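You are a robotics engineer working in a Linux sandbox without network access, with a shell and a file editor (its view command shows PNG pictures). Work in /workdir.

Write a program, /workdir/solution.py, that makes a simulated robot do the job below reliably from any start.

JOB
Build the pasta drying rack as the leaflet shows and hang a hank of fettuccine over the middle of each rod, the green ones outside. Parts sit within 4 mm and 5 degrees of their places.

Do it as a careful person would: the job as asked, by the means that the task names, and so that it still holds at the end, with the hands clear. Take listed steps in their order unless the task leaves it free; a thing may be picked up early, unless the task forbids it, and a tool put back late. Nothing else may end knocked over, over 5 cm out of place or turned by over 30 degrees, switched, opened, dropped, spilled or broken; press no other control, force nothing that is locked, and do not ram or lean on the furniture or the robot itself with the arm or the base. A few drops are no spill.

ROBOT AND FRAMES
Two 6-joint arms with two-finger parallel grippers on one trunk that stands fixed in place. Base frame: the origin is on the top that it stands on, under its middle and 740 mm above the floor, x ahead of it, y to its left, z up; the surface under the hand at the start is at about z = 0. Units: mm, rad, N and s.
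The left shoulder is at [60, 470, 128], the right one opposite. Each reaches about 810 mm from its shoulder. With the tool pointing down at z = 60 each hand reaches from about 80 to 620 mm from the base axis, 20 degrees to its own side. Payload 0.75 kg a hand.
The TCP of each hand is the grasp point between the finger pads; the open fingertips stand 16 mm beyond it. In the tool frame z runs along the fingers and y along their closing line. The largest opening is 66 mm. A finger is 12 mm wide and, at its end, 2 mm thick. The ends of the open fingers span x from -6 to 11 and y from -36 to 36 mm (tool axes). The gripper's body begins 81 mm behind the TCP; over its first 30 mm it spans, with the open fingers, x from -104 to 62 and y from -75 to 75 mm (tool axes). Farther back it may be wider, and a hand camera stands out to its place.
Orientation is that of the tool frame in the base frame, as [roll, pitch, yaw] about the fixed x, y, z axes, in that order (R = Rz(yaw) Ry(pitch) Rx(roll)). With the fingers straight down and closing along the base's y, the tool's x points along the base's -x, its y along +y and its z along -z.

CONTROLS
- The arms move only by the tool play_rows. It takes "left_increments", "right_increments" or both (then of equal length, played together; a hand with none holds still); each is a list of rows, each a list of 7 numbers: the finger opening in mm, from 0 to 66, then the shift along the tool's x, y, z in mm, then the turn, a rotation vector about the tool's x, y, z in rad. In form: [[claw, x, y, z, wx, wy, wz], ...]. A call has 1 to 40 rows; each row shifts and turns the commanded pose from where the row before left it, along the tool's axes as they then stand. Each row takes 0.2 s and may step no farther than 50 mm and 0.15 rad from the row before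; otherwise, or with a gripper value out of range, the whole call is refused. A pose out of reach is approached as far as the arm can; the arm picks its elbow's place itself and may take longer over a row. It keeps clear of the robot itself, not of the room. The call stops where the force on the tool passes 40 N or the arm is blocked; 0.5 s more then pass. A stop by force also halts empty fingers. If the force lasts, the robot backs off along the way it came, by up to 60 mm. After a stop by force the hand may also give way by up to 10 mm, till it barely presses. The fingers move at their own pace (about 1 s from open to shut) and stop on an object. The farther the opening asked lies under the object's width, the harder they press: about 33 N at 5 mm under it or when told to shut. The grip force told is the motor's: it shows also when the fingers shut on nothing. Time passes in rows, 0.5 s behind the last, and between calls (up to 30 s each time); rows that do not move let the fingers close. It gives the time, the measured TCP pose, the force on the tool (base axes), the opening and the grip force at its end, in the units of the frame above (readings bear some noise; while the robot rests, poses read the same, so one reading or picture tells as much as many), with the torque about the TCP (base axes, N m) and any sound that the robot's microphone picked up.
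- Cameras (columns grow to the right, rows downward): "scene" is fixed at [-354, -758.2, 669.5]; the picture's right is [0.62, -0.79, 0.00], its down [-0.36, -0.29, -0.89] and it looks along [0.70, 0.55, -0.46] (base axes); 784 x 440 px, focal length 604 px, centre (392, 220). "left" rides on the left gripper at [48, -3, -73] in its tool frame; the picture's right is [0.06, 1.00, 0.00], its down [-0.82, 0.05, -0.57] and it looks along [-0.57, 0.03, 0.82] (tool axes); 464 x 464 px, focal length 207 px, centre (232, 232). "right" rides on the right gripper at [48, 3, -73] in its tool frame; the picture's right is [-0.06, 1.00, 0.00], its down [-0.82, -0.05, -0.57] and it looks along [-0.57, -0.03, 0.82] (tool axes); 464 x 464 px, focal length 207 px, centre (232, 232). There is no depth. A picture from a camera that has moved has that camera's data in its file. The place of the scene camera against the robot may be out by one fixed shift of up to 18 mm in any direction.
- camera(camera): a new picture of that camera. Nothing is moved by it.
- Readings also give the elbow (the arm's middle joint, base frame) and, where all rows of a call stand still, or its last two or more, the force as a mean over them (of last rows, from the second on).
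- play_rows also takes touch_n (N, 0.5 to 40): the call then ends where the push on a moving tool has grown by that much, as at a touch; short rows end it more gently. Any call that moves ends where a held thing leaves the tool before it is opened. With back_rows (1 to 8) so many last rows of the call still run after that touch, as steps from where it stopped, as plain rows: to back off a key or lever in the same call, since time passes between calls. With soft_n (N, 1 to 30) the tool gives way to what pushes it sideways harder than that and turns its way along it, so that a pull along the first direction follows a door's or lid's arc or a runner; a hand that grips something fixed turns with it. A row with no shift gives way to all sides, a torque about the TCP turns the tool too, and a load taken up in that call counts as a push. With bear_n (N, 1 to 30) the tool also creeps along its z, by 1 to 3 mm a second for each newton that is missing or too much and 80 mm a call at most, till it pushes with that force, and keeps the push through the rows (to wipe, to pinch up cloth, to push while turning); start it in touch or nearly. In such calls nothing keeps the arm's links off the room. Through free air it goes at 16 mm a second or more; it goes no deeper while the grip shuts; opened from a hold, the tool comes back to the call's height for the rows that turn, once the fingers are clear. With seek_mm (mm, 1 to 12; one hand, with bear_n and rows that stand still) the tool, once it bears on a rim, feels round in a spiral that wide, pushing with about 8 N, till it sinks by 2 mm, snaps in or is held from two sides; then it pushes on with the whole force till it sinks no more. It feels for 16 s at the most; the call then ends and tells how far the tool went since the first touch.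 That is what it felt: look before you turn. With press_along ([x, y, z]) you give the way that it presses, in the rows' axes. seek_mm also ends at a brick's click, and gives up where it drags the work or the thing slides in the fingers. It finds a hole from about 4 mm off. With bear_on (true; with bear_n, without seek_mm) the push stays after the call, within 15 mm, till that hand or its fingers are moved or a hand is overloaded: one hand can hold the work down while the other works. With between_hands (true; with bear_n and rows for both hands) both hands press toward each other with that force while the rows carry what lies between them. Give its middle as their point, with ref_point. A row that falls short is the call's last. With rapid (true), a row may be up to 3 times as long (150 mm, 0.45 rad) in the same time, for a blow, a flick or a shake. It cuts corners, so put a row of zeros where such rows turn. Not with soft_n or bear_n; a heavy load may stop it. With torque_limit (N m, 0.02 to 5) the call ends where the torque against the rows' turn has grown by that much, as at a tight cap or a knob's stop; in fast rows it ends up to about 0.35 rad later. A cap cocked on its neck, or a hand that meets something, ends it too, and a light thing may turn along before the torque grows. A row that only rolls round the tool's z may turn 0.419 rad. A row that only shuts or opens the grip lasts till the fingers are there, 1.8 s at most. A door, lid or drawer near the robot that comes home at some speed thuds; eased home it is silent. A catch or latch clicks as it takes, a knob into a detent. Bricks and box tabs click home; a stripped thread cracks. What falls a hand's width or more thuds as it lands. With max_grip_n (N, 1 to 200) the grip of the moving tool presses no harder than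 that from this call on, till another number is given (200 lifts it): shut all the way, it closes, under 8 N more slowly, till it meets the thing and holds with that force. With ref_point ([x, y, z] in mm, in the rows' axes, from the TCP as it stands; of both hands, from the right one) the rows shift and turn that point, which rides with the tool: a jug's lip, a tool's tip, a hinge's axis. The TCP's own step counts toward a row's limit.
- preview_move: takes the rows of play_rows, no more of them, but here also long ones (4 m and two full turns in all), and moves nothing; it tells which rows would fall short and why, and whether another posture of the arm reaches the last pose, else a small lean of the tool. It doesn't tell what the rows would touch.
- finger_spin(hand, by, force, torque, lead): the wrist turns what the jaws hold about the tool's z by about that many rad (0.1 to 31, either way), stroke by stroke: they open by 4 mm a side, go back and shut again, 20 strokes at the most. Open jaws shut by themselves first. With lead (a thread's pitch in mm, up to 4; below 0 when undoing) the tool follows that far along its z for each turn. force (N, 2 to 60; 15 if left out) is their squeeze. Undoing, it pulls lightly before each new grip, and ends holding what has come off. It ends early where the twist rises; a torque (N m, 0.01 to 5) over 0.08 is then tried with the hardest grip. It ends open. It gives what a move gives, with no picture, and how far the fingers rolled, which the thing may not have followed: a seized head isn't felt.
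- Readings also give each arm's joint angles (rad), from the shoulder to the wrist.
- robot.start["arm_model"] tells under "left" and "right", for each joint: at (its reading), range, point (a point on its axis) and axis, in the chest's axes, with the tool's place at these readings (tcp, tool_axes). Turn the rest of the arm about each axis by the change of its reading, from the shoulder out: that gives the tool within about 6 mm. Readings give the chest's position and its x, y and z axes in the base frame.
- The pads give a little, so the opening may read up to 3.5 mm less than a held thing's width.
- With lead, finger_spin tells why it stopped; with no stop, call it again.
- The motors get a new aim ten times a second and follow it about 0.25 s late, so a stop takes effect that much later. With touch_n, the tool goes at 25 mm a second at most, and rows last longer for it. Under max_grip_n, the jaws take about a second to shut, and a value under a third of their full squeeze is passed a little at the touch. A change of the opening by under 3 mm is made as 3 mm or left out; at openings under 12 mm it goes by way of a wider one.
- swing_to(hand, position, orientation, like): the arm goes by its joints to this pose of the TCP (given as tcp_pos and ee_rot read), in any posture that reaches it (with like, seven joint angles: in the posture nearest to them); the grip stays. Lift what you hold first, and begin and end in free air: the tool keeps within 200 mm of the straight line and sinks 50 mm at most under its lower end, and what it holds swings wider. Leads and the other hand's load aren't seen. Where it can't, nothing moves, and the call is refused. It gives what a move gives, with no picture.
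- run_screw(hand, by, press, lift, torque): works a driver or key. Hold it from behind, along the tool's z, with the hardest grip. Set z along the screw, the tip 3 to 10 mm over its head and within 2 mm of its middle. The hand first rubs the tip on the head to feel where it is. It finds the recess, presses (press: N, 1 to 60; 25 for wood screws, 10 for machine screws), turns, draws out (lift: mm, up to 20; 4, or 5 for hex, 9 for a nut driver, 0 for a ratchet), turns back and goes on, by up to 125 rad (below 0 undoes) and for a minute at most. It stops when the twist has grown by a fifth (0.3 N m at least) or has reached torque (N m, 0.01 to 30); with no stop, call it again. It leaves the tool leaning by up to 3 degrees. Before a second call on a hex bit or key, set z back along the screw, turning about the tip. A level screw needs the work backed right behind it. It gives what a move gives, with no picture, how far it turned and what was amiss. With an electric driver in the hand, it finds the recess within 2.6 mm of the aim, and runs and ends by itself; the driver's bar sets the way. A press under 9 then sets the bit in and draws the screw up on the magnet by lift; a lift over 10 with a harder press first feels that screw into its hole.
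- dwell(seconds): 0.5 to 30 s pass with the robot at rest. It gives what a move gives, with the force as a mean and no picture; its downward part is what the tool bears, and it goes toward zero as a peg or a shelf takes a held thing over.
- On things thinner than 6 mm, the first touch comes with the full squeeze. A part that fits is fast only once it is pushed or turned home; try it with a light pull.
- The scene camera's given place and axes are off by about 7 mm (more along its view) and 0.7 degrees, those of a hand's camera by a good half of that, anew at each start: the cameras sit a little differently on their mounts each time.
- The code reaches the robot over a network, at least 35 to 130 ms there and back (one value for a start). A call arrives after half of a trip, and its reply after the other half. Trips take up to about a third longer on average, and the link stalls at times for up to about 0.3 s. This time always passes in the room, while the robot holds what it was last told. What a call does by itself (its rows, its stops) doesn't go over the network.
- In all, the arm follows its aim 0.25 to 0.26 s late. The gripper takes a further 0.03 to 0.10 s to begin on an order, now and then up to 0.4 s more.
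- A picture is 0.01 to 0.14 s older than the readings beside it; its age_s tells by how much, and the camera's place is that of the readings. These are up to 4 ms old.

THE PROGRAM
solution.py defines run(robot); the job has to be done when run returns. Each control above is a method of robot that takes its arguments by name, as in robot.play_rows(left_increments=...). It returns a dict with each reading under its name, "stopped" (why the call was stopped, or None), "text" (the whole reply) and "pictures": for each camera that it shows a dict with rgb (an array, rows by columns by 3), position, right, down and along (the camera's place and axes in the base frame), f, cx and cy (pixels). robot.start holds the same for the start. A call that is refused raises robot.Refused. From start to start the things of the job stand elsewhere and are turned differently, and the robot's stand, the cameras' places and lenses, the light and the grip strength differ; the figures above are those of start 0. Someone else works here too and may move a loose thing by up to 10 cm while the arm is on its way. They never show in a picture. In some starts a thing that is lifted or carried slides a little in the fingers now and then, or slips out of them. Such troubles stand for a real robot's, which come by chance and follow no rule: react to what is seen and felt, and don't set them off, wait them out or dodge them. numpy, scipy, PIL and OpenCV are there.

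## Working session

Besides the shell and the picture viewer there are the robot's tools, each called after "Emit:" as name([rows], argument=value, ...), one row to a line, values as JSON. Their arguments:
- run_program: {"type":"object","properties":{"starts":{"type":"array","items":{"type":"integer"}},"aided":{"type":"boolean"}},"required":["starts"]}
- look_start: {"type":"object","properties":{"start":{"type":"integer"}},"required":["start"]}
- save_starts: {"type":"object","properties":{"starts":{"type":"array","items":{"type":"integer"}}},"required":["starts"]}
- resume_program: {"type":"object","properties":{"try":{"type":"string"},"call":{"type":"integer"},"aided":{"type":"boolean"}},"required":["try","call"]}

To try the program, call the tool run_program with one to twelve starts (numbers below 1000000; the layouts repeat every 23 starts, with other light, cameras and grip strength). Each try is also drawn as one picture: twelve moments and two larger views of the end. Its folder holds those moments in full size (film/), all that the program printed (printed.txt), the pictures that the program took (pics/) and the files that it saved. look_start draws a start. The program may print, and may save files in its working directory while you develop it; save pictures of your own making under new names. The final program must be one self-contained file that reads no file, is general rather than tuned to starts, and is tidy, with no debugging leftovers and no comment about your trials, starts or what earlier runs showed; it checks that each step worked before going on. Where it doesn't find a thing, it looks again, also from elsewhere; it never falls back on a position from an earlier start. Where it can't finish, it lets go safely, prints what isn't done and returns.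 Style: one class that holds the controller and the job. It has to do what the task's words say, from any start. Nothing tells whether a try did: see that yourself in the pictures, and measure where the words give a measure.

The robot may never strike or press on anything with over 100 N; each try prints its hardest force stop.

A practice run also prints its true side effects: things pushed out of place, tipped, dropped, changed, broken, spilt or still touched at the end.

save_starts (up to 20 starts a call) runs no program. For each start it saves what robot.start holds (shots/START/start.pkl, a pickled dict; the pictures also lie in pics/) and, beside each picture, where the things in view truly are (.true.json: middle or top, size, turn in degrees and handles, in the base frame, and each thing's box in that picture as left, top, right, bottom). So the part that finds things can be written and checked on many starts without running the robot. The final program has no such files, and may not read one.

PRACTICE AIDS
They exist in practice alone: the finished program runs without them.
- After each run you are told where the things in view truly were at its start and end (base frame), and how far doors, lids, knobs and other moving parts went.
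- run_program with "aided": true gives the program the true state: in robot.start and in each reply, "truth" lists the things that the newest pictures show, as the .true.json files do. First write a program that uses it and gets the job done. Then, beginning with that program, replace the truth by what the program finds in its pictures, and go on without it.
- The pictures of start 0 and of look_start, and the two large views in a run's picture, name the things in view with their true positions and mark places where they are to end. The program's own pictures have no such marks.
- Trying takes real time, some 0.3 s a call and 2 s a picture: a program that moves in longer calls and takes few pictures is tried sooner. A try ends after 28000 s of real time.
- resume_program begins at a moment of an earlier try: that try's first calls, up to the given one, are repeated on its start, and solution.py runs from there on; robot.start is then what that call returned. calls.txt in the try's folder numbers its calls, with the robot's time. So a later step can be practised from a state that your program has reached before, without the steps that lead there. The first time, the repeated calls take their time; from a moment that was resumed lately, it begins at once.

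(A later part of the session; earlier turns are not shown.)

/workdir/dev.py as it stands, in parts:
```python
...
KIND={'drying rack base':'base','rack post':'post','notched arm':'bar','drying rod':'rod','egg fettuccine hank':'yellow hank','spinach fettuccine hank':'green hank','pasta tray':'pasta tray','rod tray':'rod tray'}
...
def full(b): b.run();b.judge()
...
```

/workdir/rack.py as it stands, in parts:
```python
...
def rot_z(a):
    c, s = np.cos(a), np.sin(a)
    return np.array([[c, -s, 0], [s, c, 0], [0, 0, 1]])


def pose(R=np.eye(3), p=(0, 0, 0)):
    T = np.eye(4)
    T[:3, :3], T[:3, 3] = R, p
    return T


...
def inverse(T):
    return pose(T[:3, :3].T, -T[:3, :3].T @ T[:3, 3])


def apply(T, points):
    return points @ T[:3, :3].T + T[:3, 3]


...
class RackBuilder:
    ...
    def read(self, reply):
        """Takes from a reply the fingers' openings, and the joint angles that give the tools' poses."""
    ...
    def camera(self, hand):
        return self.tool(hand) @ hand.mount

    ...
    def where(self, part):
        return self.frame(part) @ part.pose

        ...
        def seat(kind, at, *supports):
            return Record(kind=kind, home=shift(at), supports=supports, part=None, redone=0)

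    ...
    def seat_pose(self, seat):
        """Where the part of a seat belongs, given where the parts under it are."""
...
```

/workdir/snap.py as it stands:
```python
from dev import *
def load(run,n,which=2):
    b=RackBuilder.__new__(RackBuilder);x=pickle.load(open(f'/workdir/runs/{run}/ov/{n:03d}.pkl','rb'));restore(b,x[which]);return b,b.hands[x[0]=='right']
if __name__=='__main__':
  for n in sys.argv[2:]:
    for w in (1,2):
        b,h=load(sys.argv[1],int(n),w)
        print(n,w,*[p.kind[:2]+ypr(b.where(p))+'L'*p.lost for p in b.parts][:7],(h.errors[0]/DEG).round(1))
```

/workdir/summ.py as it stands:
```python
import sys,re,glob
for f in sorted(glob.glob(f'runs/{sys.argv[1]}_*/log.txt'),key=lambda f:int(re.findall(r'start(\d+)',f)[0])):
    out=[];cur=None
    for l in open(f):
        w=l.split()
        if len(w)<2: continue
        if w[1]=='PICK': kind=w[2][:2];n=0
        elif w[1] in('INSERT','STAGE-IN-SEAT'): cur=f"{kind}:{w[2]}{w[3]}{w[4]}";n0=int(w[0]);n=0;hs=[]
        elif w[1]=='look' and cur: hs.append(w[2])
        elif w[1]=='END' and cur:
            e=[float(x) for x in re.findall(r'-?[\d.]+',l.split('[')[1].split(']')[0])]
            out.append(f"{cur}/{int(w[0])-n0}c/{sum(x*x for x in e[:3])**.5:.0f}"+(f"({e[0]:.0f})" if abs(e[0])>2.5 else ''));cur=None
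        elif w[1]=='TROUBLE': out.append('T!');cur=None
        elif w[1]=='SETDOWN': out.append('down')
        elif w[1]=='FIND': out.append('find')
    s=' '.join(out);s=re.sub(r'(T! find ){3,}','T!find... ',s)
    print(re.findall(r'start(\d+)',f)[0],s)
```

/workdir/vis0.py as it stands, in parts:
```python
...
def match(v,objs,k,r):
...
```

```bash
cd /workdir; python3 summ.py 026; awk '$1>=110 && $1<=135' runs/026_start31/log.txt | cut -c1-160; echo; awk '$1>=86 && $1<=125' runs/026_start39/log.txt | cut -c1-160; echo;  awk '$1>=131 && $1<=168' runs/026_start37/log.txt | cut -c1-160
```

```text
31 po:rw22l45/21c/0 po:lw22l45/21c/0 ba:rw47l15/14c/1 T! find ba:rw47l0/21c/0 ro:lw12l60/16c/2 ro:rw12l33/15c/1 ro:rw12l30/16c/1 ro:lw12l45f/17c/0 ye:rw22l15/19c/2 ye:rw22l15/18c/5(4) gr:rw22l2/20c/1 gr:rw22l15/18c/4(-3)
36 find po:lw22l57/32c/2 po:lw22l45/20c/1 ba:rw24l15/19c/1 ba:rw24l45f/20c/1 ro:lw12l60/19c/2 ro:lw12l30/15c/2 ro:lw12l33/15c/2 ro:lw12l23/32c/0 ye:rw22l29/19c/2 down ye:rw22l17/20c/4(3) gr:rw50l33f/21c/1 gr:rw22l15/21c/2
37 po:lw22l45/22c/0 po:lw22l31/20c/1 ba:rw47l30/28c/1 T! find ba:rw47l16/20c/1 ro:lw12l14/17c/1 ro:lw12l20/16c/1 ro:lw12l21/17c/2 ro:lw12l31f/16c/3(-3) ro:rw12l30/15c/2 ye:rw22l30/19c/3 ye:rw22l30/19c/6(6) gr:rw22l15/19c/3 gr:rw22l15/21c/3
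38 po:lw22l45/20c/1 po:lw22l60/20c/1 ba:rw47l30/18c/1 ba:rw47l15/18c/1 ro:lw12l30/18c/2 ro:lw12l21/16c/1 ro:lw12l20/19c/1 ro:lw12l21f/27c/1 ye:rw22l14/19c/1 ye:rw22l28/18c/3(-3) gr:rw22l45/18c/4(-3) gr:rw22l16/19c/2 T! gr:rw22l47/21c/4(-4)
39 po:rw22l76/20c/1 po:lw22l30/20c/0 T! find down ba:lw47l30/18c/1 ba:rw47l30/19c/1 ro:lw12l41/15c/1 ro:lw12l33/15c/0 ro:lw12l45/37c/0 ro:lw12l30/16c/1 ye:rw22l29/19c/3(3) ye:rw22l16/19c/2 gr:rw22l44/19c/2 gr:rw22l16/19c/1
40 po:lw22l45/30c/1 po:lw22l45/20c/1 ba:rw47l30/20c/1 find ba:rw24l15/19c/1 ro:lw12l61/18c/2 ro:lw12l29/15c/0 ro:lw12l29/15c/2 ro:lw12l30/16c/1 ye:rw22l28/20c/1 ye:rw22l16/19c/1 gr:rw50l30f/21c/2 gr:rw22l16/20c/2
58 po:lw22l60/23c/1 po:lw22l30/20c/2 ba:rw24l15/18c/1 ba:rw47l30/19c/1 ro:lw12l45/16c/1 ro:lw12l15/15c/1 ro:lw12l30/26c/1 ro:lw12l14/16c/1 ye:rw22l13/20c/1 ye:rw22l3/18c/1 gr:rw22l13/21c/3 gr:rw22l9f/19c/1
110   look r ba99/24 le100/78 pa100/19 ba96/128 ba*87/232 po86/50
113   look r ba97/34 le99/99 pa98/28 ba99/122 ba90/291 po97/36 ye67/29
113 END [ 0.3  0.2  0.4 -0.  -0.2  0.1] (387,-203,183 y-11 t0)
113 PICK bar r w47 l1 c0.4+0.0 at [ 316. -350.   17.] t 207.1 cpu 26
115   look r pa100/101 ba93/304 gr86/49 gr91/69 ye83/68 ye93/20
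117   look r pa100/95 ba7/255 gr87/49 gr86/71 ye91/70 ye82/24
117      truth notched arm [343.0, -425.0, 17.0] -88.0 0
117 TROUBLE the bar is not where it was
119 FIND bar (316,-351,17 y-90 t1)
122   look r ba100/103 le100/72 pa93/69 ba95/30 po94/19 po83/12 gr88/39 gr94/25 ye98/35
124   look r ba100/74 le100/21 pa99/62 ba95/86 po93/44 po99/25 gr100/19 ye100/13
126   look r ba100/50 le98/41 pa91/56 ba92/120 gr90/25 gr93/22 ye97/21 ye81/25
126   recognise bar 130 True 1.34/0.94 (334,-428,17 y-89 t1)
128   look r ba100/62 le98/41 pa96/31 ba97/55 ba89/23 po93/36 gr91/74 gr99/60 ye97/81 ye94/32
130   look r ba100/62 pa99/78 ba99/130 po89/50 gr87/20 gr97/62 ye92/38 ye94/42
130   recognise bar 15 True 1.32/0.95 (334,-428,17 y-89 t0)
130 found (335,-428,19 y-89 t0)
130 PICK bar r w47 l0 c1.6+0.0 at [ 335. -428.   19.] t 250.8 cpu 36
132   look r pa96/52 ba93/290 gr88/73 ye80/48 ye95/19
134   look r pa97/26 ba92/308 gr88/102 ye72/67 ye99/30

86   at [ 2.1  0.4 -0.1] miss [2.1 0.4 2.4] F [ 1. -1.  6.]
87   look l ba99/131 pa100/14 po*85/114
88   look r ba100/34 ro94/43 ro59/31 ro57/26 ro75/33 ro70/29 po*88/121
91   look l ba87/141 ba91/21 ba94/18 po86/98
92   look r ba100/38 ro94/44 ro56/31 ro74/26 ro81/33 ro75/28 po90/133
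92 END [-0.2  0.3  0.3 -0.  -0.1 -0.5] (372,38,101 y-76 t0)
92 PICK bar r w24 l30f c0.5+0.7 at [ 328. -253.   17.] t 165.7 cpu 26
94   look r ba94/39 le100/26 pa95/69 ba18/234 ba97/152 gr68/20 gr85/12 ye100/21
94      truth notched arm [337.0, -279.0, 17.0] -91.0 0
94 TROUBLE the bar is not where it was
96 FIND bar (329,-253,17 y-91 t1)
99   look r ba99/62 le100/36 pa91/57 ba89/126 po87/41 po96/44 gr98/25 ye100/15 ye100/30
101   look r ba99/90 le100/61 pa99/68 ba86/106 po94/35 gr76/33 gr86/17 ye90/25 ye81/17
103   look r ba100/70 pa98/61 ba87/148 po98/39 gr92/34 gr78/21 ye95/38
103   recognise bar 130 True 1.27/0.87 (338,-281,16 y89 t1)
105   look r le100/31 pa95/87 ba89/174 ba88/114 gr92/36 gr90/39 ye81/38
107   look r ba98/89 le91/87 pa100/41 ba86/156 ba90/168 po96/16 po96/26 gr91/56 gr100/22 ye86/59
107   recognise bar 15 True 1.27/0.87 (338,-281,17 y-91 t0)
107 found (338,-282,17 y-91 t1)
107 PICK bar r w47 l1 c0.4+0.0 at [ 328. -312.   17.] t 214.1 cpu 38
109   look r pa100/74 ba93/350 ba87/270 gr75/68 ye84/68
111   look r pa100/39 ba91/423 ba90/291 gr80/89 ye82/88
115   look r pa100/42 ba91/390 ba*88/273 gr84/54 ye85/74
115 held 46.2 [ 0.7 -0.   0.2 -0.   0.4  0.2]
115 SETDOWN r w47 l0 c0.4+0.0 at [ 232. -119.   13.] (232,-119,13 y55 t0)
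117   look r ba95/64 ro92/26 pa94/35 ro73/33 ro75/54 ba*88/273 po82/56
118   at [ 115.6 -175.8 -156.1] miss [-0.3  0.4  0.8] F [-0.  0.  3.]
119   at [ 116.  -176.1 -165.6] miss [-0.8  0.2 -0.7] F [-0. -2.  1.]
120   at [ 116.1 -175.6 -168.8] miss [-0.5 -0.1  2.1] F [-1.  0. 12.]
123   look r ba95/92 ro90/28 pa100/37 ro69/50 ro76/54 ba89/278 po77/61
123      truth notched arm [229.0, -120.0, 13.0] 56.0 0
123 PICK bar l w47 l30 c0.7+0.0 at [ 231. -121.   13.] t 250.3 cpu 42

132   look r ba100/57 pa100/29 ba95/272 ba94/90 po97/112 po98/38
134   look r ba99/63 pa100/21 ba89/295 po97/95 po96/43
138   look r ba100/47 ba*91/241 ba92/48 po97/103 po96/41
138 held 46.3 [-0.8  0.1  0.7 -0.   0.3 -0.1]
138 INSERT r w47 l15 c0.5+0.0 at [ 290. -143.  183.] swing [0. 0.]
139 TROUBLE the right arm was stopped: stopped in row 5 (right hand): the held thing left the tool; the commanded pose is now the measured one
143 FIND bar (325,-224,137 y-89 t2)
146   look r ba100/63 le100/30 pa100/52 ba88/31 po95/36 gr99/24 ye99/40
146      truth notched arm [326.0, -252.0, 17.0] -89.0 0
148   look r ba94/64 le100/64 pa96/64 po96/47 gr76/33 ye95/18 ye83/19
150   look r ba97/52 le100/23 pa99/50 po89/49 gr98/44 gr100/34 ye97/45 ye97/28
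150   recognise bar 130 True 1.33/0.93 (327,-252,17 y90 t0)
152   look r ba95/101 pa90/43 ba96/183 po92/28 gr91/43 ye91/46
154   look r ba84/35 le100/34 pa98/70 ba96/162 po79/73 gr89/35 gr79/38 ye89/38 ye83/33
154   recognise bar 15 True 1.35/0.95 (326,-253,18 y-90 t0)
154 found (326,-253,18 y-90 t0)
154 PICK bar r w47 l15 c0.6+0.0 at [ 326. -253.   18.] t 253.0 cpu 37
156   look r ba100/55 pa100/33 ba95/291 ba95/90 po91/110 po100/39
158   look r ba100/63 pa100/22 ba93/306 ba91/44 po92/94 po97/43
163   look r ba97/45 ba*92/253 ba94/62 po90/103 po97/40
163 held 46.3 [ 1.   0.   0.3 -0.7 -0.6 -0.1]
163 INSERT r w47 l16 c0.5+0.0 at [ 290. -143.  183.] swing [0. 0.]
165   look r ba96/93 ba*91/252 ba91/75 po92/52 po98/18
167   look l le100/27 pa100/37 ba*88/136 po92/76 gr96/15 gr86/31 ye92/27 ye73/37
168   at [ 0.3  1.1 41.9] miss [0.3 1.1 1.9] F [-0. -1.  2.]
```

```bash
cd /workdir && awk '$1>=316' runs/026_start38/log.txt | grep -v "look\|truth dry\|truth not\|truth rack" | cut -c1-170
```

```text
318 held 21.0 [0.5 0.6 2.2 1.3 0.1 0.5]
318 INSERT r w22 l45 c2.4+3.2 at [163. -34. 143.] swing [0. 0.]
320      truth spinach fettuccine hank [172.0, -36.0, 258.0] -97.0 1
321   at [ -0.4   0.4 118.1] miss [-0.4  0.4 -1.9] F [3. 9. 4.]
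323   at [ -0.2  -0.9 113.8] miss [-0.2 -0.9 -0.2] F [1. 9. 4.]
324   at [ -0.   -0.7 113.5] miss [-0.  -0.7  1.5] F [3. 6. 4.]
325   at [  0.8   0.  102.2] miss [0.8 0.  1.2] F [2. 6. 4.]
326   at [ 0.7  0.1 76.4] miss [ 0.7  0.1 -0.8] F [-1. -0.  3.]
327   at [ 0.1 -0.4 52.1] miss [ 0.1 -0.4 -1.1] F [0. 1. 4.]
328   at [ 0.3  0.6 28.3] miss [ 0.3  0.6 -1.1] F [ 0. -0.  4.]
329   at [-0.7  0.9  4.9] miss [-0.7  0.9 -0.6] F [-0.  0.  5.]
330      truth spinach fettuccine hank [173.0, -35.0, 145.0] -96.0 2
331   at [-0.4  0.   3.9] miss [-0.4  0.  -1.1] F [3. 8. 0.]
332   at [ 0.2 -0.4  1.7] miss [ 0.2 -0.4  0.2] F [2. 0. 4.]
336      truth spinach fettuccine hank [174.0, -38.0, 143.0] -96.0 1
336 END [-3.  -0.3 -2.   0.1 -0.4  0.5] (164,-37,143 y84 t0)
340 ADJUST [-1.3 -0.5 -0.6 -0.3 -0.2 -0.6]
340 PICK green hank r w22 l45 c3.0+3.0 at [163. -37. 143.] t 506.3 cpu 57
348      truth spinach fettuccine hank [174.0, -38.0, 146.0] -96.0 1
348 held 20.6 [-0.2  0.1 -4.  -0.8  2.3  1.9]
349   at [0.6 0.1 5.7] miss [0.6 0.1 0.2] F [3. 8. 1.]
350      truth spinach fettuccine hank [174.0, -37.0, 152.0] -98.0 2
351   at [2.  0.1 7.2] miss [2.  0.1 2.2] F [-1. -6. -4.]
352   at [-0.3 -1.5  4.8] miss [-0.3 -1.5  0.3] F [1. 2. 3.]
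353   at [-0.3  0.6  1. ] miss [-0.3  0.6 -0.5] F [1. 1. 4.]
357 END [-0.2  0.8 -2.3  1.1 -0.4 -1. ] (163,-34,142 y83 t1)
357 INSPECT [-0.2  0.8 -2.3  1.1 -0.4 -1. ]
357 PICK green hank r w22 l15 c0.0+0.0 at [ 228. -384.   59.] t 522.8 cpu 58
365      truth spinach fettuccine hank [238.0, -385.0, 98.0] -90.0 1
365 held 20.8 [-0.3 -0.9  1.  -1.4  0.6  0.1]
365 INSERT r w22 l16 c0.5+1.0 at [322. -50. 143.] swing [-18.   0.]
367      truth spinach fettuccine hank [309.0, -50.0, 257.0] 83.0 18
368   at [ -0.9   6.5 118.5] miss [-0.9  0.8 -0.4] F [3. 4. 1.]
369      truth spinach fettuccine hank [307.0, -54.0, 259.0] 84.0 18
370   at [ -0.3   3.1 111.1] miss [-0.3 -0.  -2.5] F [-2. -4. -1.]
371   at [  0.    3.2 110.6] miss [ 0.   0.3 -0.9] F [-2. -4. -2.]
372   at [  1.4  -0.7 103.9] miss [ 1.4 -1.4  2.6] F [-1. -2.  0.]
373   at [-0.3 -6.4 80.1] miss [-0.3 -2.2  2.2] F [-0.  2.  4.]
374   at [ 0.5 -7.9 55.8] miss [ 0.5 -1.9  1.9] F [ 0. -1.  2.]
375   at [ 1.5 -7.7 30.8] miss [ 1.5 -3.   1.1] F [0. 0. 3.]
376   at [ 1.1 -2.5  7.2] miss [ 1.1 -2.3  1.7] F [0. 1. 3.]
377      truth spinach fettuccine hank [334.0, -52.0, 149.0] 84.0 0
378   at [ 1.1 -2.   4.3] miss [ 1.1 -2.  -0.7] F [ 8. 11.  3.]
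379   at [ 0.4 -0.3  5. ] miss [ 0.4 -0.3  0.5] F [ 8. 11.  3.]
380   at [-0.9  0.9  1.1] miss [-0.9  0.9 -0.4] F [ 8. 11.  2.]
381      truth spinach fettuccine hank [331.0, -53.0, 144.0] 84.0 0
384 END [-1.4  0.5  0.6  0.7 -0.   0. ] (322,-51,143 y84 t1)
388 ADJUST [-2.8  0.3 -0.4  0.3 -0.5 -0.8]
388 PICK green hank r w22 l46 c2.8+3.0 at [163. -37. 143.] t 567.6 cpu 61
396      truth spinach fettuccine hank [171.0, -36.0, 147.0] -96.0 1
396 held 21.0 [-2.4 -0.1 -1.8  0.2  1.6  1.1]
397   at [-0.9 -1.4  6. ] miss [-0.9 -1.4  0.5] F [ 1.  2. -5.]
398 TROUBLE the right arm cannot reach its aim
401 INSERT r w22 l47 c4.2+4.5 at [155. -34. 144.] swing [35. 10.]
404      truth spinach fettuccine hank [216.0, -40.0, 249.0] -98.0 32
405   at [ -0.2 -12.7 115.2] miss [-0.2 -2.3 -0.1] F [-6. -6. -4.]
406      truth spinach fettuccine hank [217.0, -59.0, 251.0] -95.0 35
407   at [ -0.3  -7.  111. ] miss [-0.3 -0.3 -0.8] F [7. 7. 3.]
408   at [ -1.2  -6.8 110.1] miss [-1.2 -0.7  0.3] F [8. 7. 2.]
409   at [  0.9   0.7 101.4] miss [ 0.9  0.8 -0. ] F [6. 8. 2.]
410   at [ 1.  12.3 79.4] miss [ 1.   1.8 -0.9] F [6. 8. 2.]
411   at [ 1.7 18.1 57.2] miss [1.7 1.6 0.4] F [6. 8. 2.]
412   at [ 1.2 20.3 32.7] miss [1.2 1.5 0.4] F [5. 9. 2.]
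413   at [ 0.9 17.5  6.9] miss [ 0.9  0.7 -0.3] F [3. 8. 2.]
414      truth spinach fettuccine hank [164.0, -53.0, 153.0] -96.0 11
415   at [ 2.2 17.   6.4] miss [ 2.2  0.3 -0.1] F [ 3.  8. -0.]
416   at [-2.1 17.2  4.9] miss [-2.1  0.2 -1.2] F [ 3.  6. -2.]
417   at [ 0.4 16.1  6. ] miss [ 0.4 -0.6  0.7] F [-2. -6. -4.]
418   at [ 0.2 17.6  2.9] miss [ 0.2  0.3 -0.2] F [1. 2. 4.]
419      truth spinach fettuccine hank [163.0, -56.0, 151.0] -96.0 11
422      truth spinach fettuccine hank [171.0, -54.0, 143.0] -96.0 0
422 END [-4.  -0.3 -1.6 -1.3 -0.1  2. ] (163,-39,143 y86 t1)
426 ADJUST [-3.3 -0.2 -0.1 -1.3  0.   2.4]
426 PICK green hank l w22 l45 c2.4+3.0 at [162. -39. 144.] t 615.9 cpu 66
437      truth spinach fettuccine hank [173.0, -54.0, 148.0] -97.0 1
437 held 21.0 [-3.7 -0.7  2.3 -1.7 -0.1 -2. ]
438   at [-0.  -0.2  6. ] miss [-0.  -0.2  0.5] F [  2. -10.  -2.]
439      truth spinach fettuccine hank [171.0, -47.0, 148.0] -97.0 2
440   at [-1.   0.9  5.2] miss [-1.   0.9  0.2] F [ 4. -9. -0.]
441   at [-0.1 -0.3  5.1] miss [-0.1 -0.3  0.6] F [  3. -10.  -1.]
442   at [0.4 0.1 3.6] miss [0.4 0.1 2.1] F [ 0. -1.  2.]
443      truth spinach fettuccine hank [172.0, -41.0, 145.0] -96.0 1
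446 END [ 0.6  0.1  0.3 -0.3 -0.2  0.2] (163,-34,145 y84 t1)
446 INSPECT [ 0.6  0.1  0.3 -0.3 -0.2  0.2]
451 INSPECT [ 0.1 -0.1 -0.6 -0.2 -0.3  0.3] [ 0.3  0.2 -0.6 -0.  -0.2 -0.4] [-1.8  0.5 -0.7  0.6  0.   0.2] [-5.   0.2 -0.7  0.  -0.3 -0.7]
455 JUDGE ro2/0/0 ro2/0/0 ro2/0/0 ro0/0/0 ye2/0/0 ye1/0/0 ba0/0/0 ba0/0/0 po0/0/0 po1/0/0 gr3/0/0 gr6/0/0
455 DONE t 651.1 cpu 68
```

```bash
cd /workdir && cat > mo.py <<'E'
import cv2,numpy as np,sys
run=sys.argv[1];ns=list(map(int,sys.argv[2:]));c=3 if len(ns)>4 else 2;s=1800//3 if c==3 else 800
ims=[cv2.putText(cv2.resize(cv2.imread(f'runs/{run}/ov/{n:03d}.jpg'),(s,s),interpolation=cv2.INTER_AREA),str(n),(5,s-10),0,.8,(0,0,255),2) for n in ns]
while len(ims)%c: ims.append(0*ims[0])
cv2.imwrite('v/a.jpg',np.vstack([np.hstack(ims[i:i+c]) for i in range(0,len(ims),c)]))
E
python3 mo.py 026_start38 330 336 396 404 406 422; grep -E "^(320|322|330|333|336|396|404|406|414|419|422|424|426) +look" runs/026_start38/log.txt
```

```text
320   look r ro78/16 ro79/13 ro76/16 ro78/15 ba92/67 po90/21 gr*89/76 ye96/27 ye95/29
322   look r ro68/15 ro77/14 ro77/16 ro82/15 ba95/73 po95/19 gr*87/76 ye96/27 ye96/28
330   look r gr*90/16 ye91/46
333   look r ro89/14 ro89/12 gr*91/27 ye99/34
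336   look r ro95/65 ro86/35 ba85/100 ba95/41 gr94/50 ye88/38 ye94/42
396   look r ro99/19 gr*80/20 ye96/52
404   look r ba93/14 ro100/20 ro87/17 ro71/16 ba88/79 po93/51 gr100/17 gr*89/65 ye96/46 ye91/41
406   look r ba98/12 ro90/12 ro78/15 ba87/56 po97/42 gr99/27 gr*84/64 ye75/56 ye86/51
414   look r ro94/39 ro91/16 ba94/50 ba96/15 gr*76/20 ye75/50
419   look r ro89/38 ro91/16 ba94/52 ba88/18 gr*82/18 ye96/44
422   look r ro83/69 ro92/16 ro86/60 ba86/136 ba96/28 gr79/49 ye98/31 ye82/36
424   look r ba95/29 ro94/43 ro89/62 ro91/47 ro92/54 ba95/80 ba87/66 po91/17 gr94/41 gr60/28 ye94/33 ye86/33
426   look r ba100/15 ro100/13 ro74/66 ro84/54 ro74/69 ba82/106 ba84/87 po93/20 gr85/34 gr49/30 ye68/49 ye89/52
```

View /workdir/v/a.jpg

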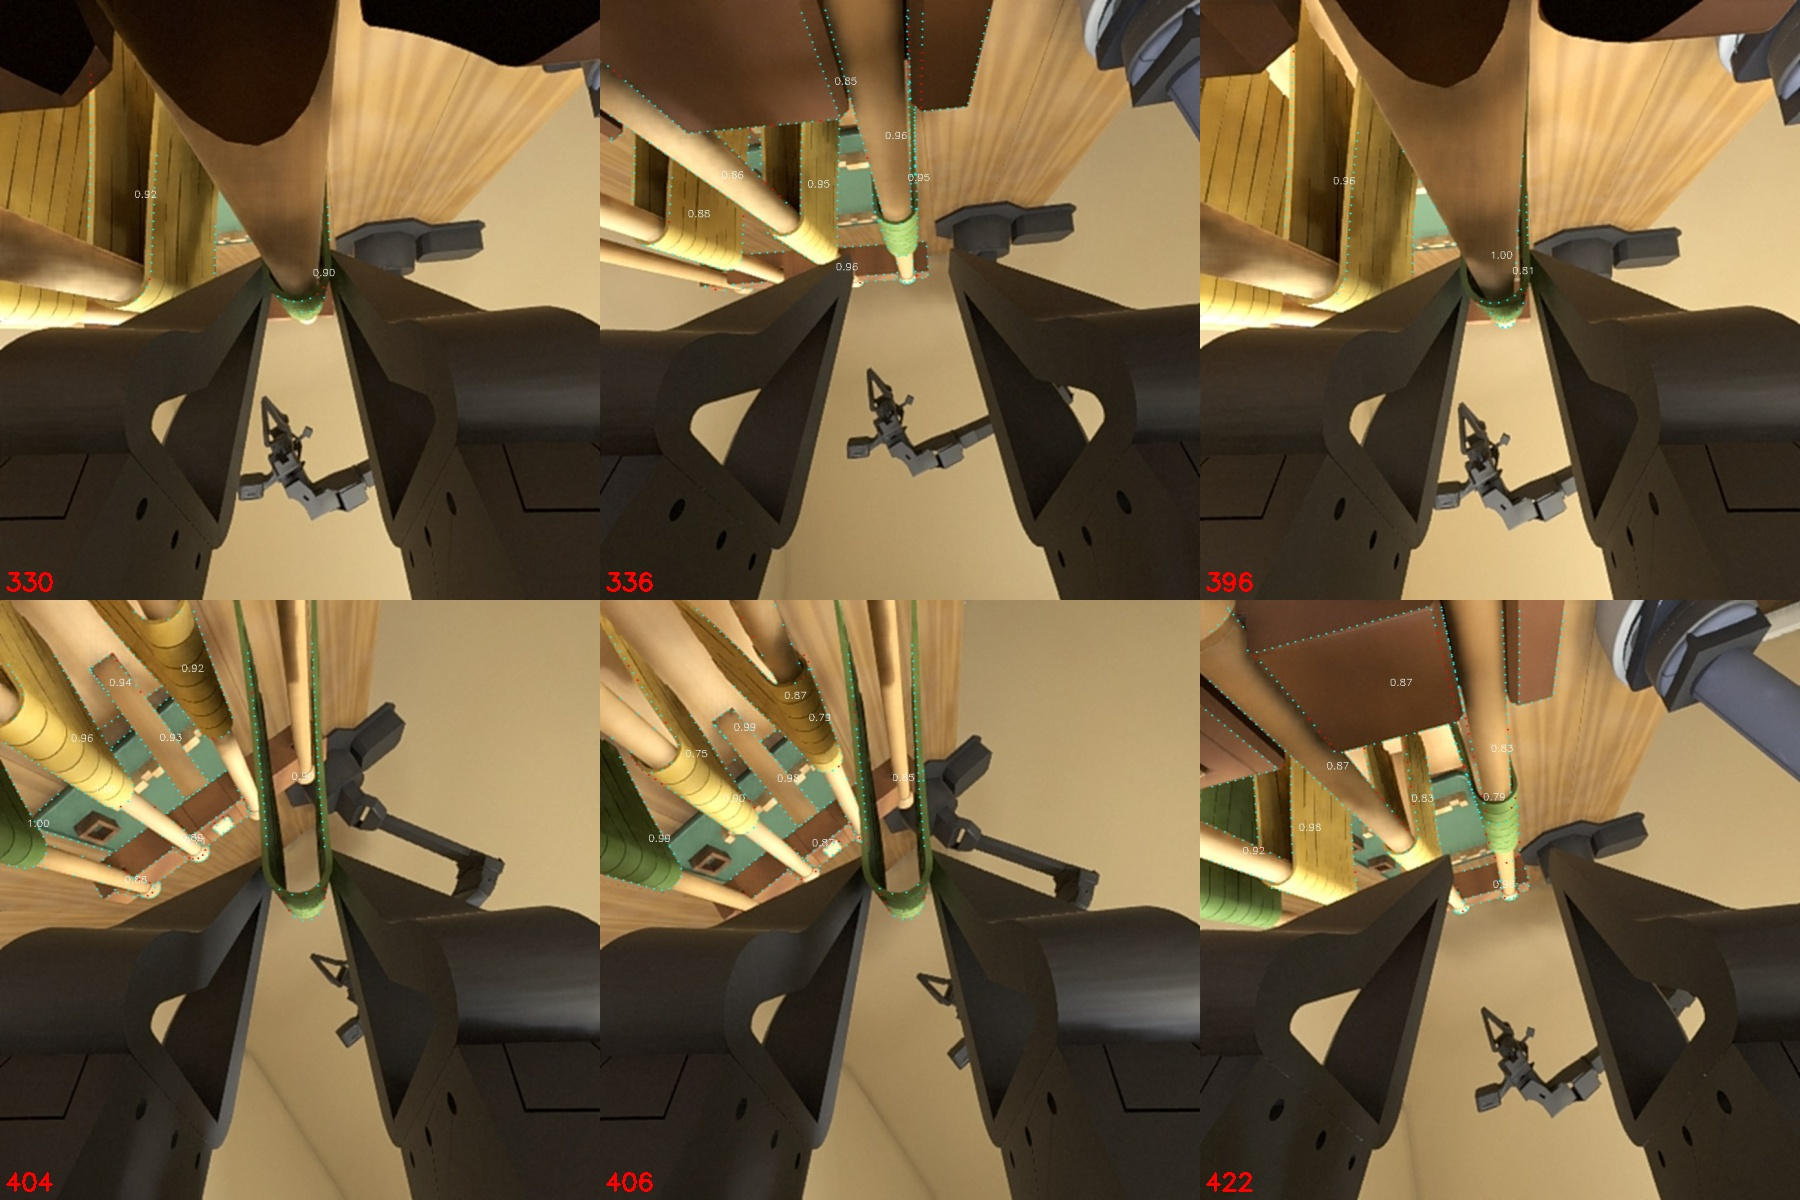

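```bash
cd /workdir && cat > t2.py <<'E'
from snap import *
for n in (396,404,406,414,419,422,424,426):
  for w in (1,2):
    b,h=load('026_start38',n,w);B=inverse(b.base.pose)
    print(n,w,'cam',(B@b.camera(h))[:3,3].round(1),'q',h.reading.round(2),*[p.kind[:2]+'%.1f'%(B@b.where(p))[0,3] for p in b.parts if p.seat or p.holder],b.base.pose[:3,3].round(1))
E
python3 t2.py; awk '$1>=396 && $1<=426' runs/026_start38/log.txt | grep truth
```

```text
396 1 cam [-93.9  84.2 198.8] q [ 1.28 -0.14  2.05  0.31  0.42 -0.45] ro-0.6 ro-2.0 ro-1.8 ro0.1 po-94.6 po94.6 ba-94.4 ba94.5 gr-2.1 gr-2.6 ye-0.9 ye0.3 [243.1 -41.9  11.9]
396 2 cam [-93.9  83.6 198.4] q [ 1.28 -0.14  2.05  0.31  0.42 -0.45] ro-0.5 ro-2.1 ro-1.8 ro0.1 po-94.6 po94.6 ba-94.4 ba94.5 gr-2.1 gr-3.5 ye-0.9 ye0.1 [243.  -41.9  11.9]
404 1 cam [-93.1   5.6 293.5] q [ 0.87 -0.01  1.66  0.91  1.08 -0.6 ] ro-0.5 ro-1.8 ro-1.5 ro0.1 po-94.7 po94.7 ba-94.5 ba94.6 gr-1.7 gr-1.8 ye-0.7 ye0.0 [243.  -42.   11.9]
404 2 cam [-93.1   6.3 293.8] q [ 0.87 -0.01  1.66  0.91  1.08 -0.6 ] ro-0.3 ro-1.8 ro-1.3 ro0.1 po-94.7 po94.5 ba-94.5 ba94.5 gr-1.9 gr17.6 ye-0.4 ye0.8 [243.4 -42.   11.9]
406 1 cam [-105.3   -3.7  301.7] q [ 0.83  0.02  1.6   0.88  1.23 -0.55] ro-0.3 ro-1.8 ro-1.3 ro0.1 po-94.7 po94.5 ba-94.5 ba94.5 gr-1.9 gr-1.1 ye-0.4 ye0.8 [243.4 -42.   11.9]
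406 2 cam [-105.5   -3.3  302. ] q [ 0.83  0.02  1.6   0.88  1.23 -0.55] ro-0.3 ro-1.8 ro-1.5 ro-0.2 po-94.7 po94.5 ba-94.4 ba94.4 gr-1.8 gr-0.6 ye0.4 ye1.4 [243.5 -42.   11.9]
414 1 cam [-104.5   78.1  213.8] q [ 1.18 -0.13  1.99  0.53  0.65 -0.53] ro-0.3 ro-1.8 ro-1.5 ro-0.2 po-94.7 po94.5 ba-94.4 ba94.4 gr-1.8 gr0.1 ye0.4 ye1.4 [243.5 -42.   11.9]
414 2 cam [-103.9   78.3  213.6] q [ 1.18 -0.13  1.99  0.53  0.65 -0.53] ro-0.3 ro-1.7 ro-1.4 ro-0.1 po-94.6 po94.5 ba-93.8 ba94.7 gr-1.8 gr2.4 ye0.4 ye0.8 [243.5 -42.2  11.9]
419 1 cam [-107.    78.7  212.4] q [ 1.18 -0.14  2.    0.54  0.65 -0.54] ro-0.2 ro-1.4 ro-1.2 ro-0.1 po-94.7 po94.6 ba-94.0 ba94.8 gr-1.5 gr-0.8 ye0.3 ye0.7 [243.5 -42.2  11.9]
419 2 cam [-106.6   78.3  212.1] q [ 1.18 -0.14  2.    0.54  0.65 -0.54] ro-0.2 ro-1.4 ro-1.2 ro-0.1 po-94.7 po94.6 ba-93.5 ba94.7 gr-1.5 gr-0.5 ye0.4 ye-0.6 [243.3 -42.5  11.9]
422 1 cam [-139.4   70.4  249.4] q [ 1.12 -0.26  1.99  0.5   0.79 -0.52] ro-0.2 ro-1.2 ro-1.0 ro-0.1 po-94.7 po94.6 ba-93.8 ba94.7 gr-1.3 gr-0.8 ye0.3 ye-0.5 [243.3 -42.5  11.9]
422 2 cam [-139.    70.7  249.6] q [ 1.12 -0.26  1.99  0.5   0.79 -0.52] ro-0.2 ro-0.8 ro-1.1 ro0.8 po-94.7 po94.6 ba-93.8 ba94.9 gr-1.3 gr-4.6 ye1.6 ye-1.0 [243.3 -42.6  11.9]
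424 1 cam [-104.8   43.3  356. ] q [ 1.22  0.05  1.26  0.13  1.57 -0.61] ro-0.2 ro-0.8 ro-1.1 ro0.8 po-94.7 po94.6 ba-93.8 ba94.9 gr-1.3 gr-4.6 ye1.6 ye-1.0 [243.3 -42.6  11.9]
424 2 cam [-105.5   43.1  356.2] q [ 1.22  0.05  1.26  0.13  1.57 -0.61] ro-0.7 ro-2.6 ro-1.1 ro0.4 po-94.7 po94.7 ba-94.1 ba95.3 gr-1.8 gr-5.1 ye1.1 ye0.0 [243.3 -42.3  11.9]
426 1 cam [-125.9  -69.4  289.7] q [ 0.78  0.07  1.48  0.68  1.55 -1.59] ro-0.7 ro-2.6 ro-1.1 ro0.4 po-94.7 po94.7 ba-94.1 ba95.3 gr-1.8 gr-5.1 ye1.1 ye0.0 [243.3 -42.3  11.9]
426 2 cam [-126.2  -70.9  289.4] q [ 0.78  0.07  1.48  0.68  1.55 -1.59] ro-0.8 ro-3.9 ro-0.9 ro0.5 po-94.7 po94.6 ba-94.2 ba94.5 gr-1.9 gr-5.3 ye0.6 ye0.3 [242.6 -42.2  11.9]
396      truth spinach fettuccine hank [171.0, -36.0, 147.0] -96.0 1
404      truth spinach fettuccine hank [216.0, -40.0, 249.0] -98.0 32
406      truth spinach fettuccine hank [217.0, -59.0, 251.0] -95.0 35
414      truth spinach fettuccine hank [164.0, -53.0, 153.0] -96.0 11
419      truth spinach fettuccine hank [163.0, -56.0, 151.0] -96.0 11
422      truth spinach fettuccine hank [171.0, -54.0, 143.0] -96.0 0
```

```bash
cd /workdir && cat > hk.py <<'E'
from snap import *
import glob,re
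for d in sorted(glob.glob(f'runs/{sys.argv[1]}_*')):
    run=d[5:];log={n:r for n,name,k,r in pickle.load(open(d+'/dev.pkl','rb'))[0]}
    L=open(d+'/log.txt').read().split('\n');looks=[int(l.split()[0]) for l in L if ' look ' in l]
    bs=[t for r in log.values() for t in r.get('truth',[]) if t['name']=='drying rack base']
    if not bs: continue
    for i,l in enumerate(L):
        w=l.split()
        if len(w)>1 and w[1] in('PICK',): kind=w[2];lean=[x for x in w if re.match(r'l\d+',x)][0]
        if len(w)>1 and w[1]=='INSERT': lean=w[2]+w[3]+w[4]+' '+l.split('swing')[1]
        if len(w)>1 and w[1]=='END' and kind in sys.argv[2:]:
            n=int(w[0]);before=[m for m in looks if m<n-2 and load(run,m)[0].hands[0].load or load(run,m)[0].hands[1].load if 1][-1] if 0 else None
            ms=[m for m in looks if n-8<m<=n];out=[]
            b,h=load(run,n);seat=b.target;idx=[k for k,p in enumerate(b.parts) if p is seat.part]
            if not idx: continue
            for m in ms:
                b,h=load(run,m);p=b.parts[idx[0]];E=inverse(b.base.pose)@b.where(p)
                tb=bs[-1];B=pose(rot_z(tb['yaw']*DEG),tb['centre'])
                if B[:3,0]@b.base.pose[:3,0]<0: B=B@pose(rot_z(np.pi))
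                ts=[apply(inverse(B),np.array(t['centre'],float)) for t in log[m].get('truth',[]) if KIND.get(t['name'])==p.kind]
                t=min(ts,key=lambda t:norm(t-E[:3,3])) if ts else np.full(3,np.nan)
                out.append('%d%s e%.1f t%.1f z%.0f'%(m,'*'*bool(p.holder),E[0,3],t[0],t[2]-seat.home[2,3]))
            print(run[9:],kind[:2],lean,' | '.join(out))
E
python3 hk.py '02[56]' yellow green
```

```text
29 ye rw22l13  [0. 0.] 353* e-1.6 t-3.0 z4 | 357* e-1.5 t-2.8 z2 | 360 e-0.1 t0.4 z0
29 ye rw22l3  [18.  0.] 398* e0.1 t-0.2 z3 | 401* e2.7 t2.4 z-1 | 404 e4.5 t2.0 z0
29 gr rw22l1  [18.  0.] 429* e2.0 t2.8 z4 | 432* e0.7 t1.0 z2 | 435 e0.8 t0.8 z0
29 gr rw22l1  [18.  0.] 462* e0.9 t1.1 z1 | 465 e2.3 t-0.6 z0
30 ye rw22l16  [0. 0.] 292* e0.8 t-0.4 z1 | 295* e-0.9 t-2.3 z1 | 298 e-1.1 t-0.4 z0
30 ye rw22l29  [0. 0.] 319* e1.6 t-2.8 z4 | 322* e-1.5 t-4.9 z2 | 325 e-1.5 t-0.8 z0
30 gr rw22l13  [0. 0.] 347* e-2.0 t-2.5 z4 | 351* e-0.4 t-1.8 z1 | 354 e-0.5 t-0.6 z0
30 gr rw22l15  [18.  0.] 379* e-0.8 t-3.6 z0 | 382 e-1.0 t-2.6 z0
32 ye rw22l31  [-35. -10.] 279* e0.9 t1.4 z8 | 282* e0.6 t2.0 z2 | 285 e1.7 t1.3 z0
32 ye rw22l29  [-18.   0.] 305* e-1.1 t-0.9 z6 | 308* e-0.9 t-0.9 z0 | 311 e0.0 t-0.9 z0
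32 gr rw50l46f  [-18.   0.] 331* e0.6 t0.4 z15 | 334* e0.9 t1.3 z10 | 337 e0.4 t0.9 z0
32 gr rw22l14  [-18.   0.] 357* e0.3 t1.8 z5 | 360* e0.1 t1.3 z0 | 363 e2.2 t-1.4 z0
33 ye rw22l14  [-18.   0.] 310* e-0.5 t5.1 z11 | 313* e-0.0 t6.0 z2 | 316 e-2.3 t1.0 z0
33 ye rw22l14  [-18.   0.] 338* e2.5 t7.9 z9 | 341* e0.2 t6.0 z3 | 344 e-0.1 t2.0 z0
33 gr rw22l18  [-35. -10.] 368* e0.6 t1.1 z5 | 371* e-0.4 t1.1 z-2 | 374 e1.3 t-0.2 z0
33 gr rw22l1  [-18.   0.] 395* e-2.9 t-3.8 z7 | 399* e-0.8 t-1.8 z1 | 402 e-0.6 t0.2 z0
34 ye rw22l18  [-35. -10.] 291* e-2.6 t-1.7 z6 | 295* e1.0 t1.4 z2 | 298 e1.5 t1.1 z0
34 ye rw22l15  [-18.   0.] 318* e-1.4 t-1.9 z4 | 321* e-0.8 t-1.5 z0 | 324 e2.9 t-1.5 z0
34 gr rw50l16  [-18.   0.] 353* e2.3 t1.0 z13 | 356 e1.5 t0.6 z0
34 gr rw22l1f  [-18.   0.] 377* e0.5 t0.4 z4 | 380* e0.4 t-0.6 z2 | 383 e-0.5 t0.8 z0
31 ye rw22l15  [18.  0.] 279* e0.8 t-0.4 z6 | 282* e0.2 t-0.8 z2 | 285 e1.7 t-0.6 z0
31 ye rw22l15  [0. 0.] 305* e-0.9 t-1.1 z5 | 308* e0.0 t-0.4 z0 | 311 e4.0 t-0.4 z0
31 gr rw22l2  [18.  0.] 336* e1.3 t-0.8 z5 | 340* e-0.6 t-2.0 z1 | 343 e-0.5 t-1.8 z0
31 gr rw22l15  [18.  0.] 363* e2.0 t-0.2 z5 | 366* e1.7 t-0.5 z2 | 369 e-1.6 t0.6 z0
36 ye rw22l29  [18.  0.] 308* e1.0 t0.6 z1 | 311* e3.6 t3.9 z1 | 314 e3.4 t4.4 z0
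36 ye l30 333* e0.8 t1.3 z0 | 336 e1.3 t2.2 z0
36 ye rw22l17  [35. 10.] 378* e0.4 t-0.3 z3 | 381 e3.3 t0.9 z0
36 gr rw50l33f  [18.  0.] 413* e0.6 t0.3 z1 | 416 e0.5 t1.6 z0
36 gr rw22l15  [18.  0.] 445* e0.8 t1.0 z1 | 448 e-0.0 t2.3 z0
37 ye rw22l30  [0. 0.] 336* e-0.1 t0.5 z9 | 340* e1.2 t1.4 z0 | 343 e2.7 t2.4 z0
37 ye rw22l30  [0. 0.] 364* e-3.8 t2.9 z9 | 368* e-0.4 t6.7 z2 | 371 e4.9 t5.7 z0
37 ye l15 387* e-1.2 t-0.2 z7 | 391* e-0.5 t-0.3 z0 | 394 e0.4 t-0.4 z0
37 gr rw22l15  [0. 0.] 414* e-1.2 t0.3 z9 | 418* e1.3 t3.2 z2 | 421 e2.8 t2.1 z0
37 gr rw22l15  [18.  0.] 451* e0.8 t2.0 z3 | 454 e2.2 t2.1 z0
38 ye rw22l14  [0. 0.] 274* e1.0 t-0.2 z5 | 277* e0.6 t-0.3 z2 | 280 e-0.5 t0.8 z0
38 ye rw22l28  [0. 0.] 300* e-0.2 t-1.7 z5 | 303* e-0.4 t-1.8 z1 | 306 e-2.7 t-0.9 z0
38 gr rw22l45  [0. 0.] 330* e-1.7 t-0.4 z2 | 333* e-0.3 t0.7 z3 | 336 e-4.2 t-3.3 z0
38 gr l45 350* e-3.6 t-2.3 z9 | 354* e1.3 t-1.3 z4 | 357 e-1.7 t-3.4 z0
38 gr rw22l16  [-18.   0.] 377* e1.5 t-0.5 z6 | 381* e-0.2 t-1.8 z1 | 384 e-1.7 t-2.6 z0
38 gr rw22l47  [35. 10.] 419* e-0.5 t-22.3 z8 | 422 e-4.6 t-19.5 z0
38 gr l45 439* e-8.6 t-12.5 z5 | 443* e-7.2 t-6.5 z2 | 446 e-0.7 t-6.4 z0
39 ye rw22l29  [18.  0.] 315* e1.4 t2.4 z4 | 318* e0.2 t1.7 z2 | 321 e2.7 t1.7 z0
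39 ye rw22l16  [18.  0.] 346* e-1.3 t-0.7 z5 | 349* e-2.5 t-1.7 z0 | 352 e-2.2 t-2.9 z0
39 gr rw22l44  [18.  0.] 372* e2.3 t2.8 z6 | 376* e-0.1 t0.9 z1 | 379 e2.5 t0.6 z0
39 gr rw22l16  [18.  0.] 401* e0.1 t0.1 z4 | 404* e-2.0 t-1.6 z1 | 407 e-1.1 t-1.8 z0
39 ye l15 421* e-0.4 t1.7 z5 | 425* e0.6 t1.4 z1 | 428 e-0.6 t-1.0 z0
40 ye rw22l28  [-18.   0.] 291* e-0.6 t-0.7 z8 | 295* e-0.4 t-0.2 z1 | 298 e0.8 t1.8 z0
40 ye rw22l16  [-18.   0.] 319* e-2.1 t-2.9 z7 | 322* e1.1 t0.9 z0 | 325 e0.8 t0.7 z0
40 gr rw50l30f  [-18.   0.] 352* e-0.2 t1.5 z9 | 355 e-2.6 t-1.6 z0
40 gr rw22l16  [-18.   0.] 377* e-1.8 t-2.0 z5 | 381* e1.8 t2.1 z4 | 384 e2.2 t1.8 z0
40 ye l29 399* e-1.0 t-0.7 z6 | 402* e-2.4 t-1.8 z0 | 405 e-0.6 t-1.2 z0
58 ye rw22l13  [18.  0.] 280* e-2.9 t-3.5 z3 | 284* e0.7 t-0.6 z3 | 287 e1.3 t1.3 z0
58 ye rw22l3  [18.  0.] 307* e-0.8 t-6.3 z8 | 310* e-0.7 t-6.3 z4 | 313 e-0.7 t-1.9 z0
58 gr rw22l13  [0. 0.] 340* e-0.5 t-2.1 z1 | 343 e-1.6 t0.2 z0
58 gr rw22l9f  [35. 10.] 364* e1.1 t0.9 z5 | 368* e1.0 t-0.1 z0 | 371 e0.2 t-1.7 z0
```

```bash
cd /workdir && cat > t2.py <<'E'
from snap import *
L=[]
for run,n in (('026_start31',311),('025_start34',324),('025_start32',363),('026_start38',446),('026_start37',368),('025_start33',313),('026_start58',310),('026_start38',451)):
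    b,h=load(run,n);im=cv2.imread(f'runs/{run}/ov/{n:03d}.jpg')
    p=apply(inverse(b.camera(h)),b.seat_pose(b.target)[:3,3]+30*Z);u=(p[:2]/p[2]*207+232)*2
    L.append(cv2.resize(cv2.getRectSubPix(im,(330,330),(float(u[0]),float(u[1])-40)),(470,470),interpolation=cv2.INTER_CUBIC))
cv2.imwrite('v/a.jpg',np.vstack([np.hstack(L[:4]),np.hstack(L[4:])]))
E
python3 t2.py
```

```text
(no output)
```

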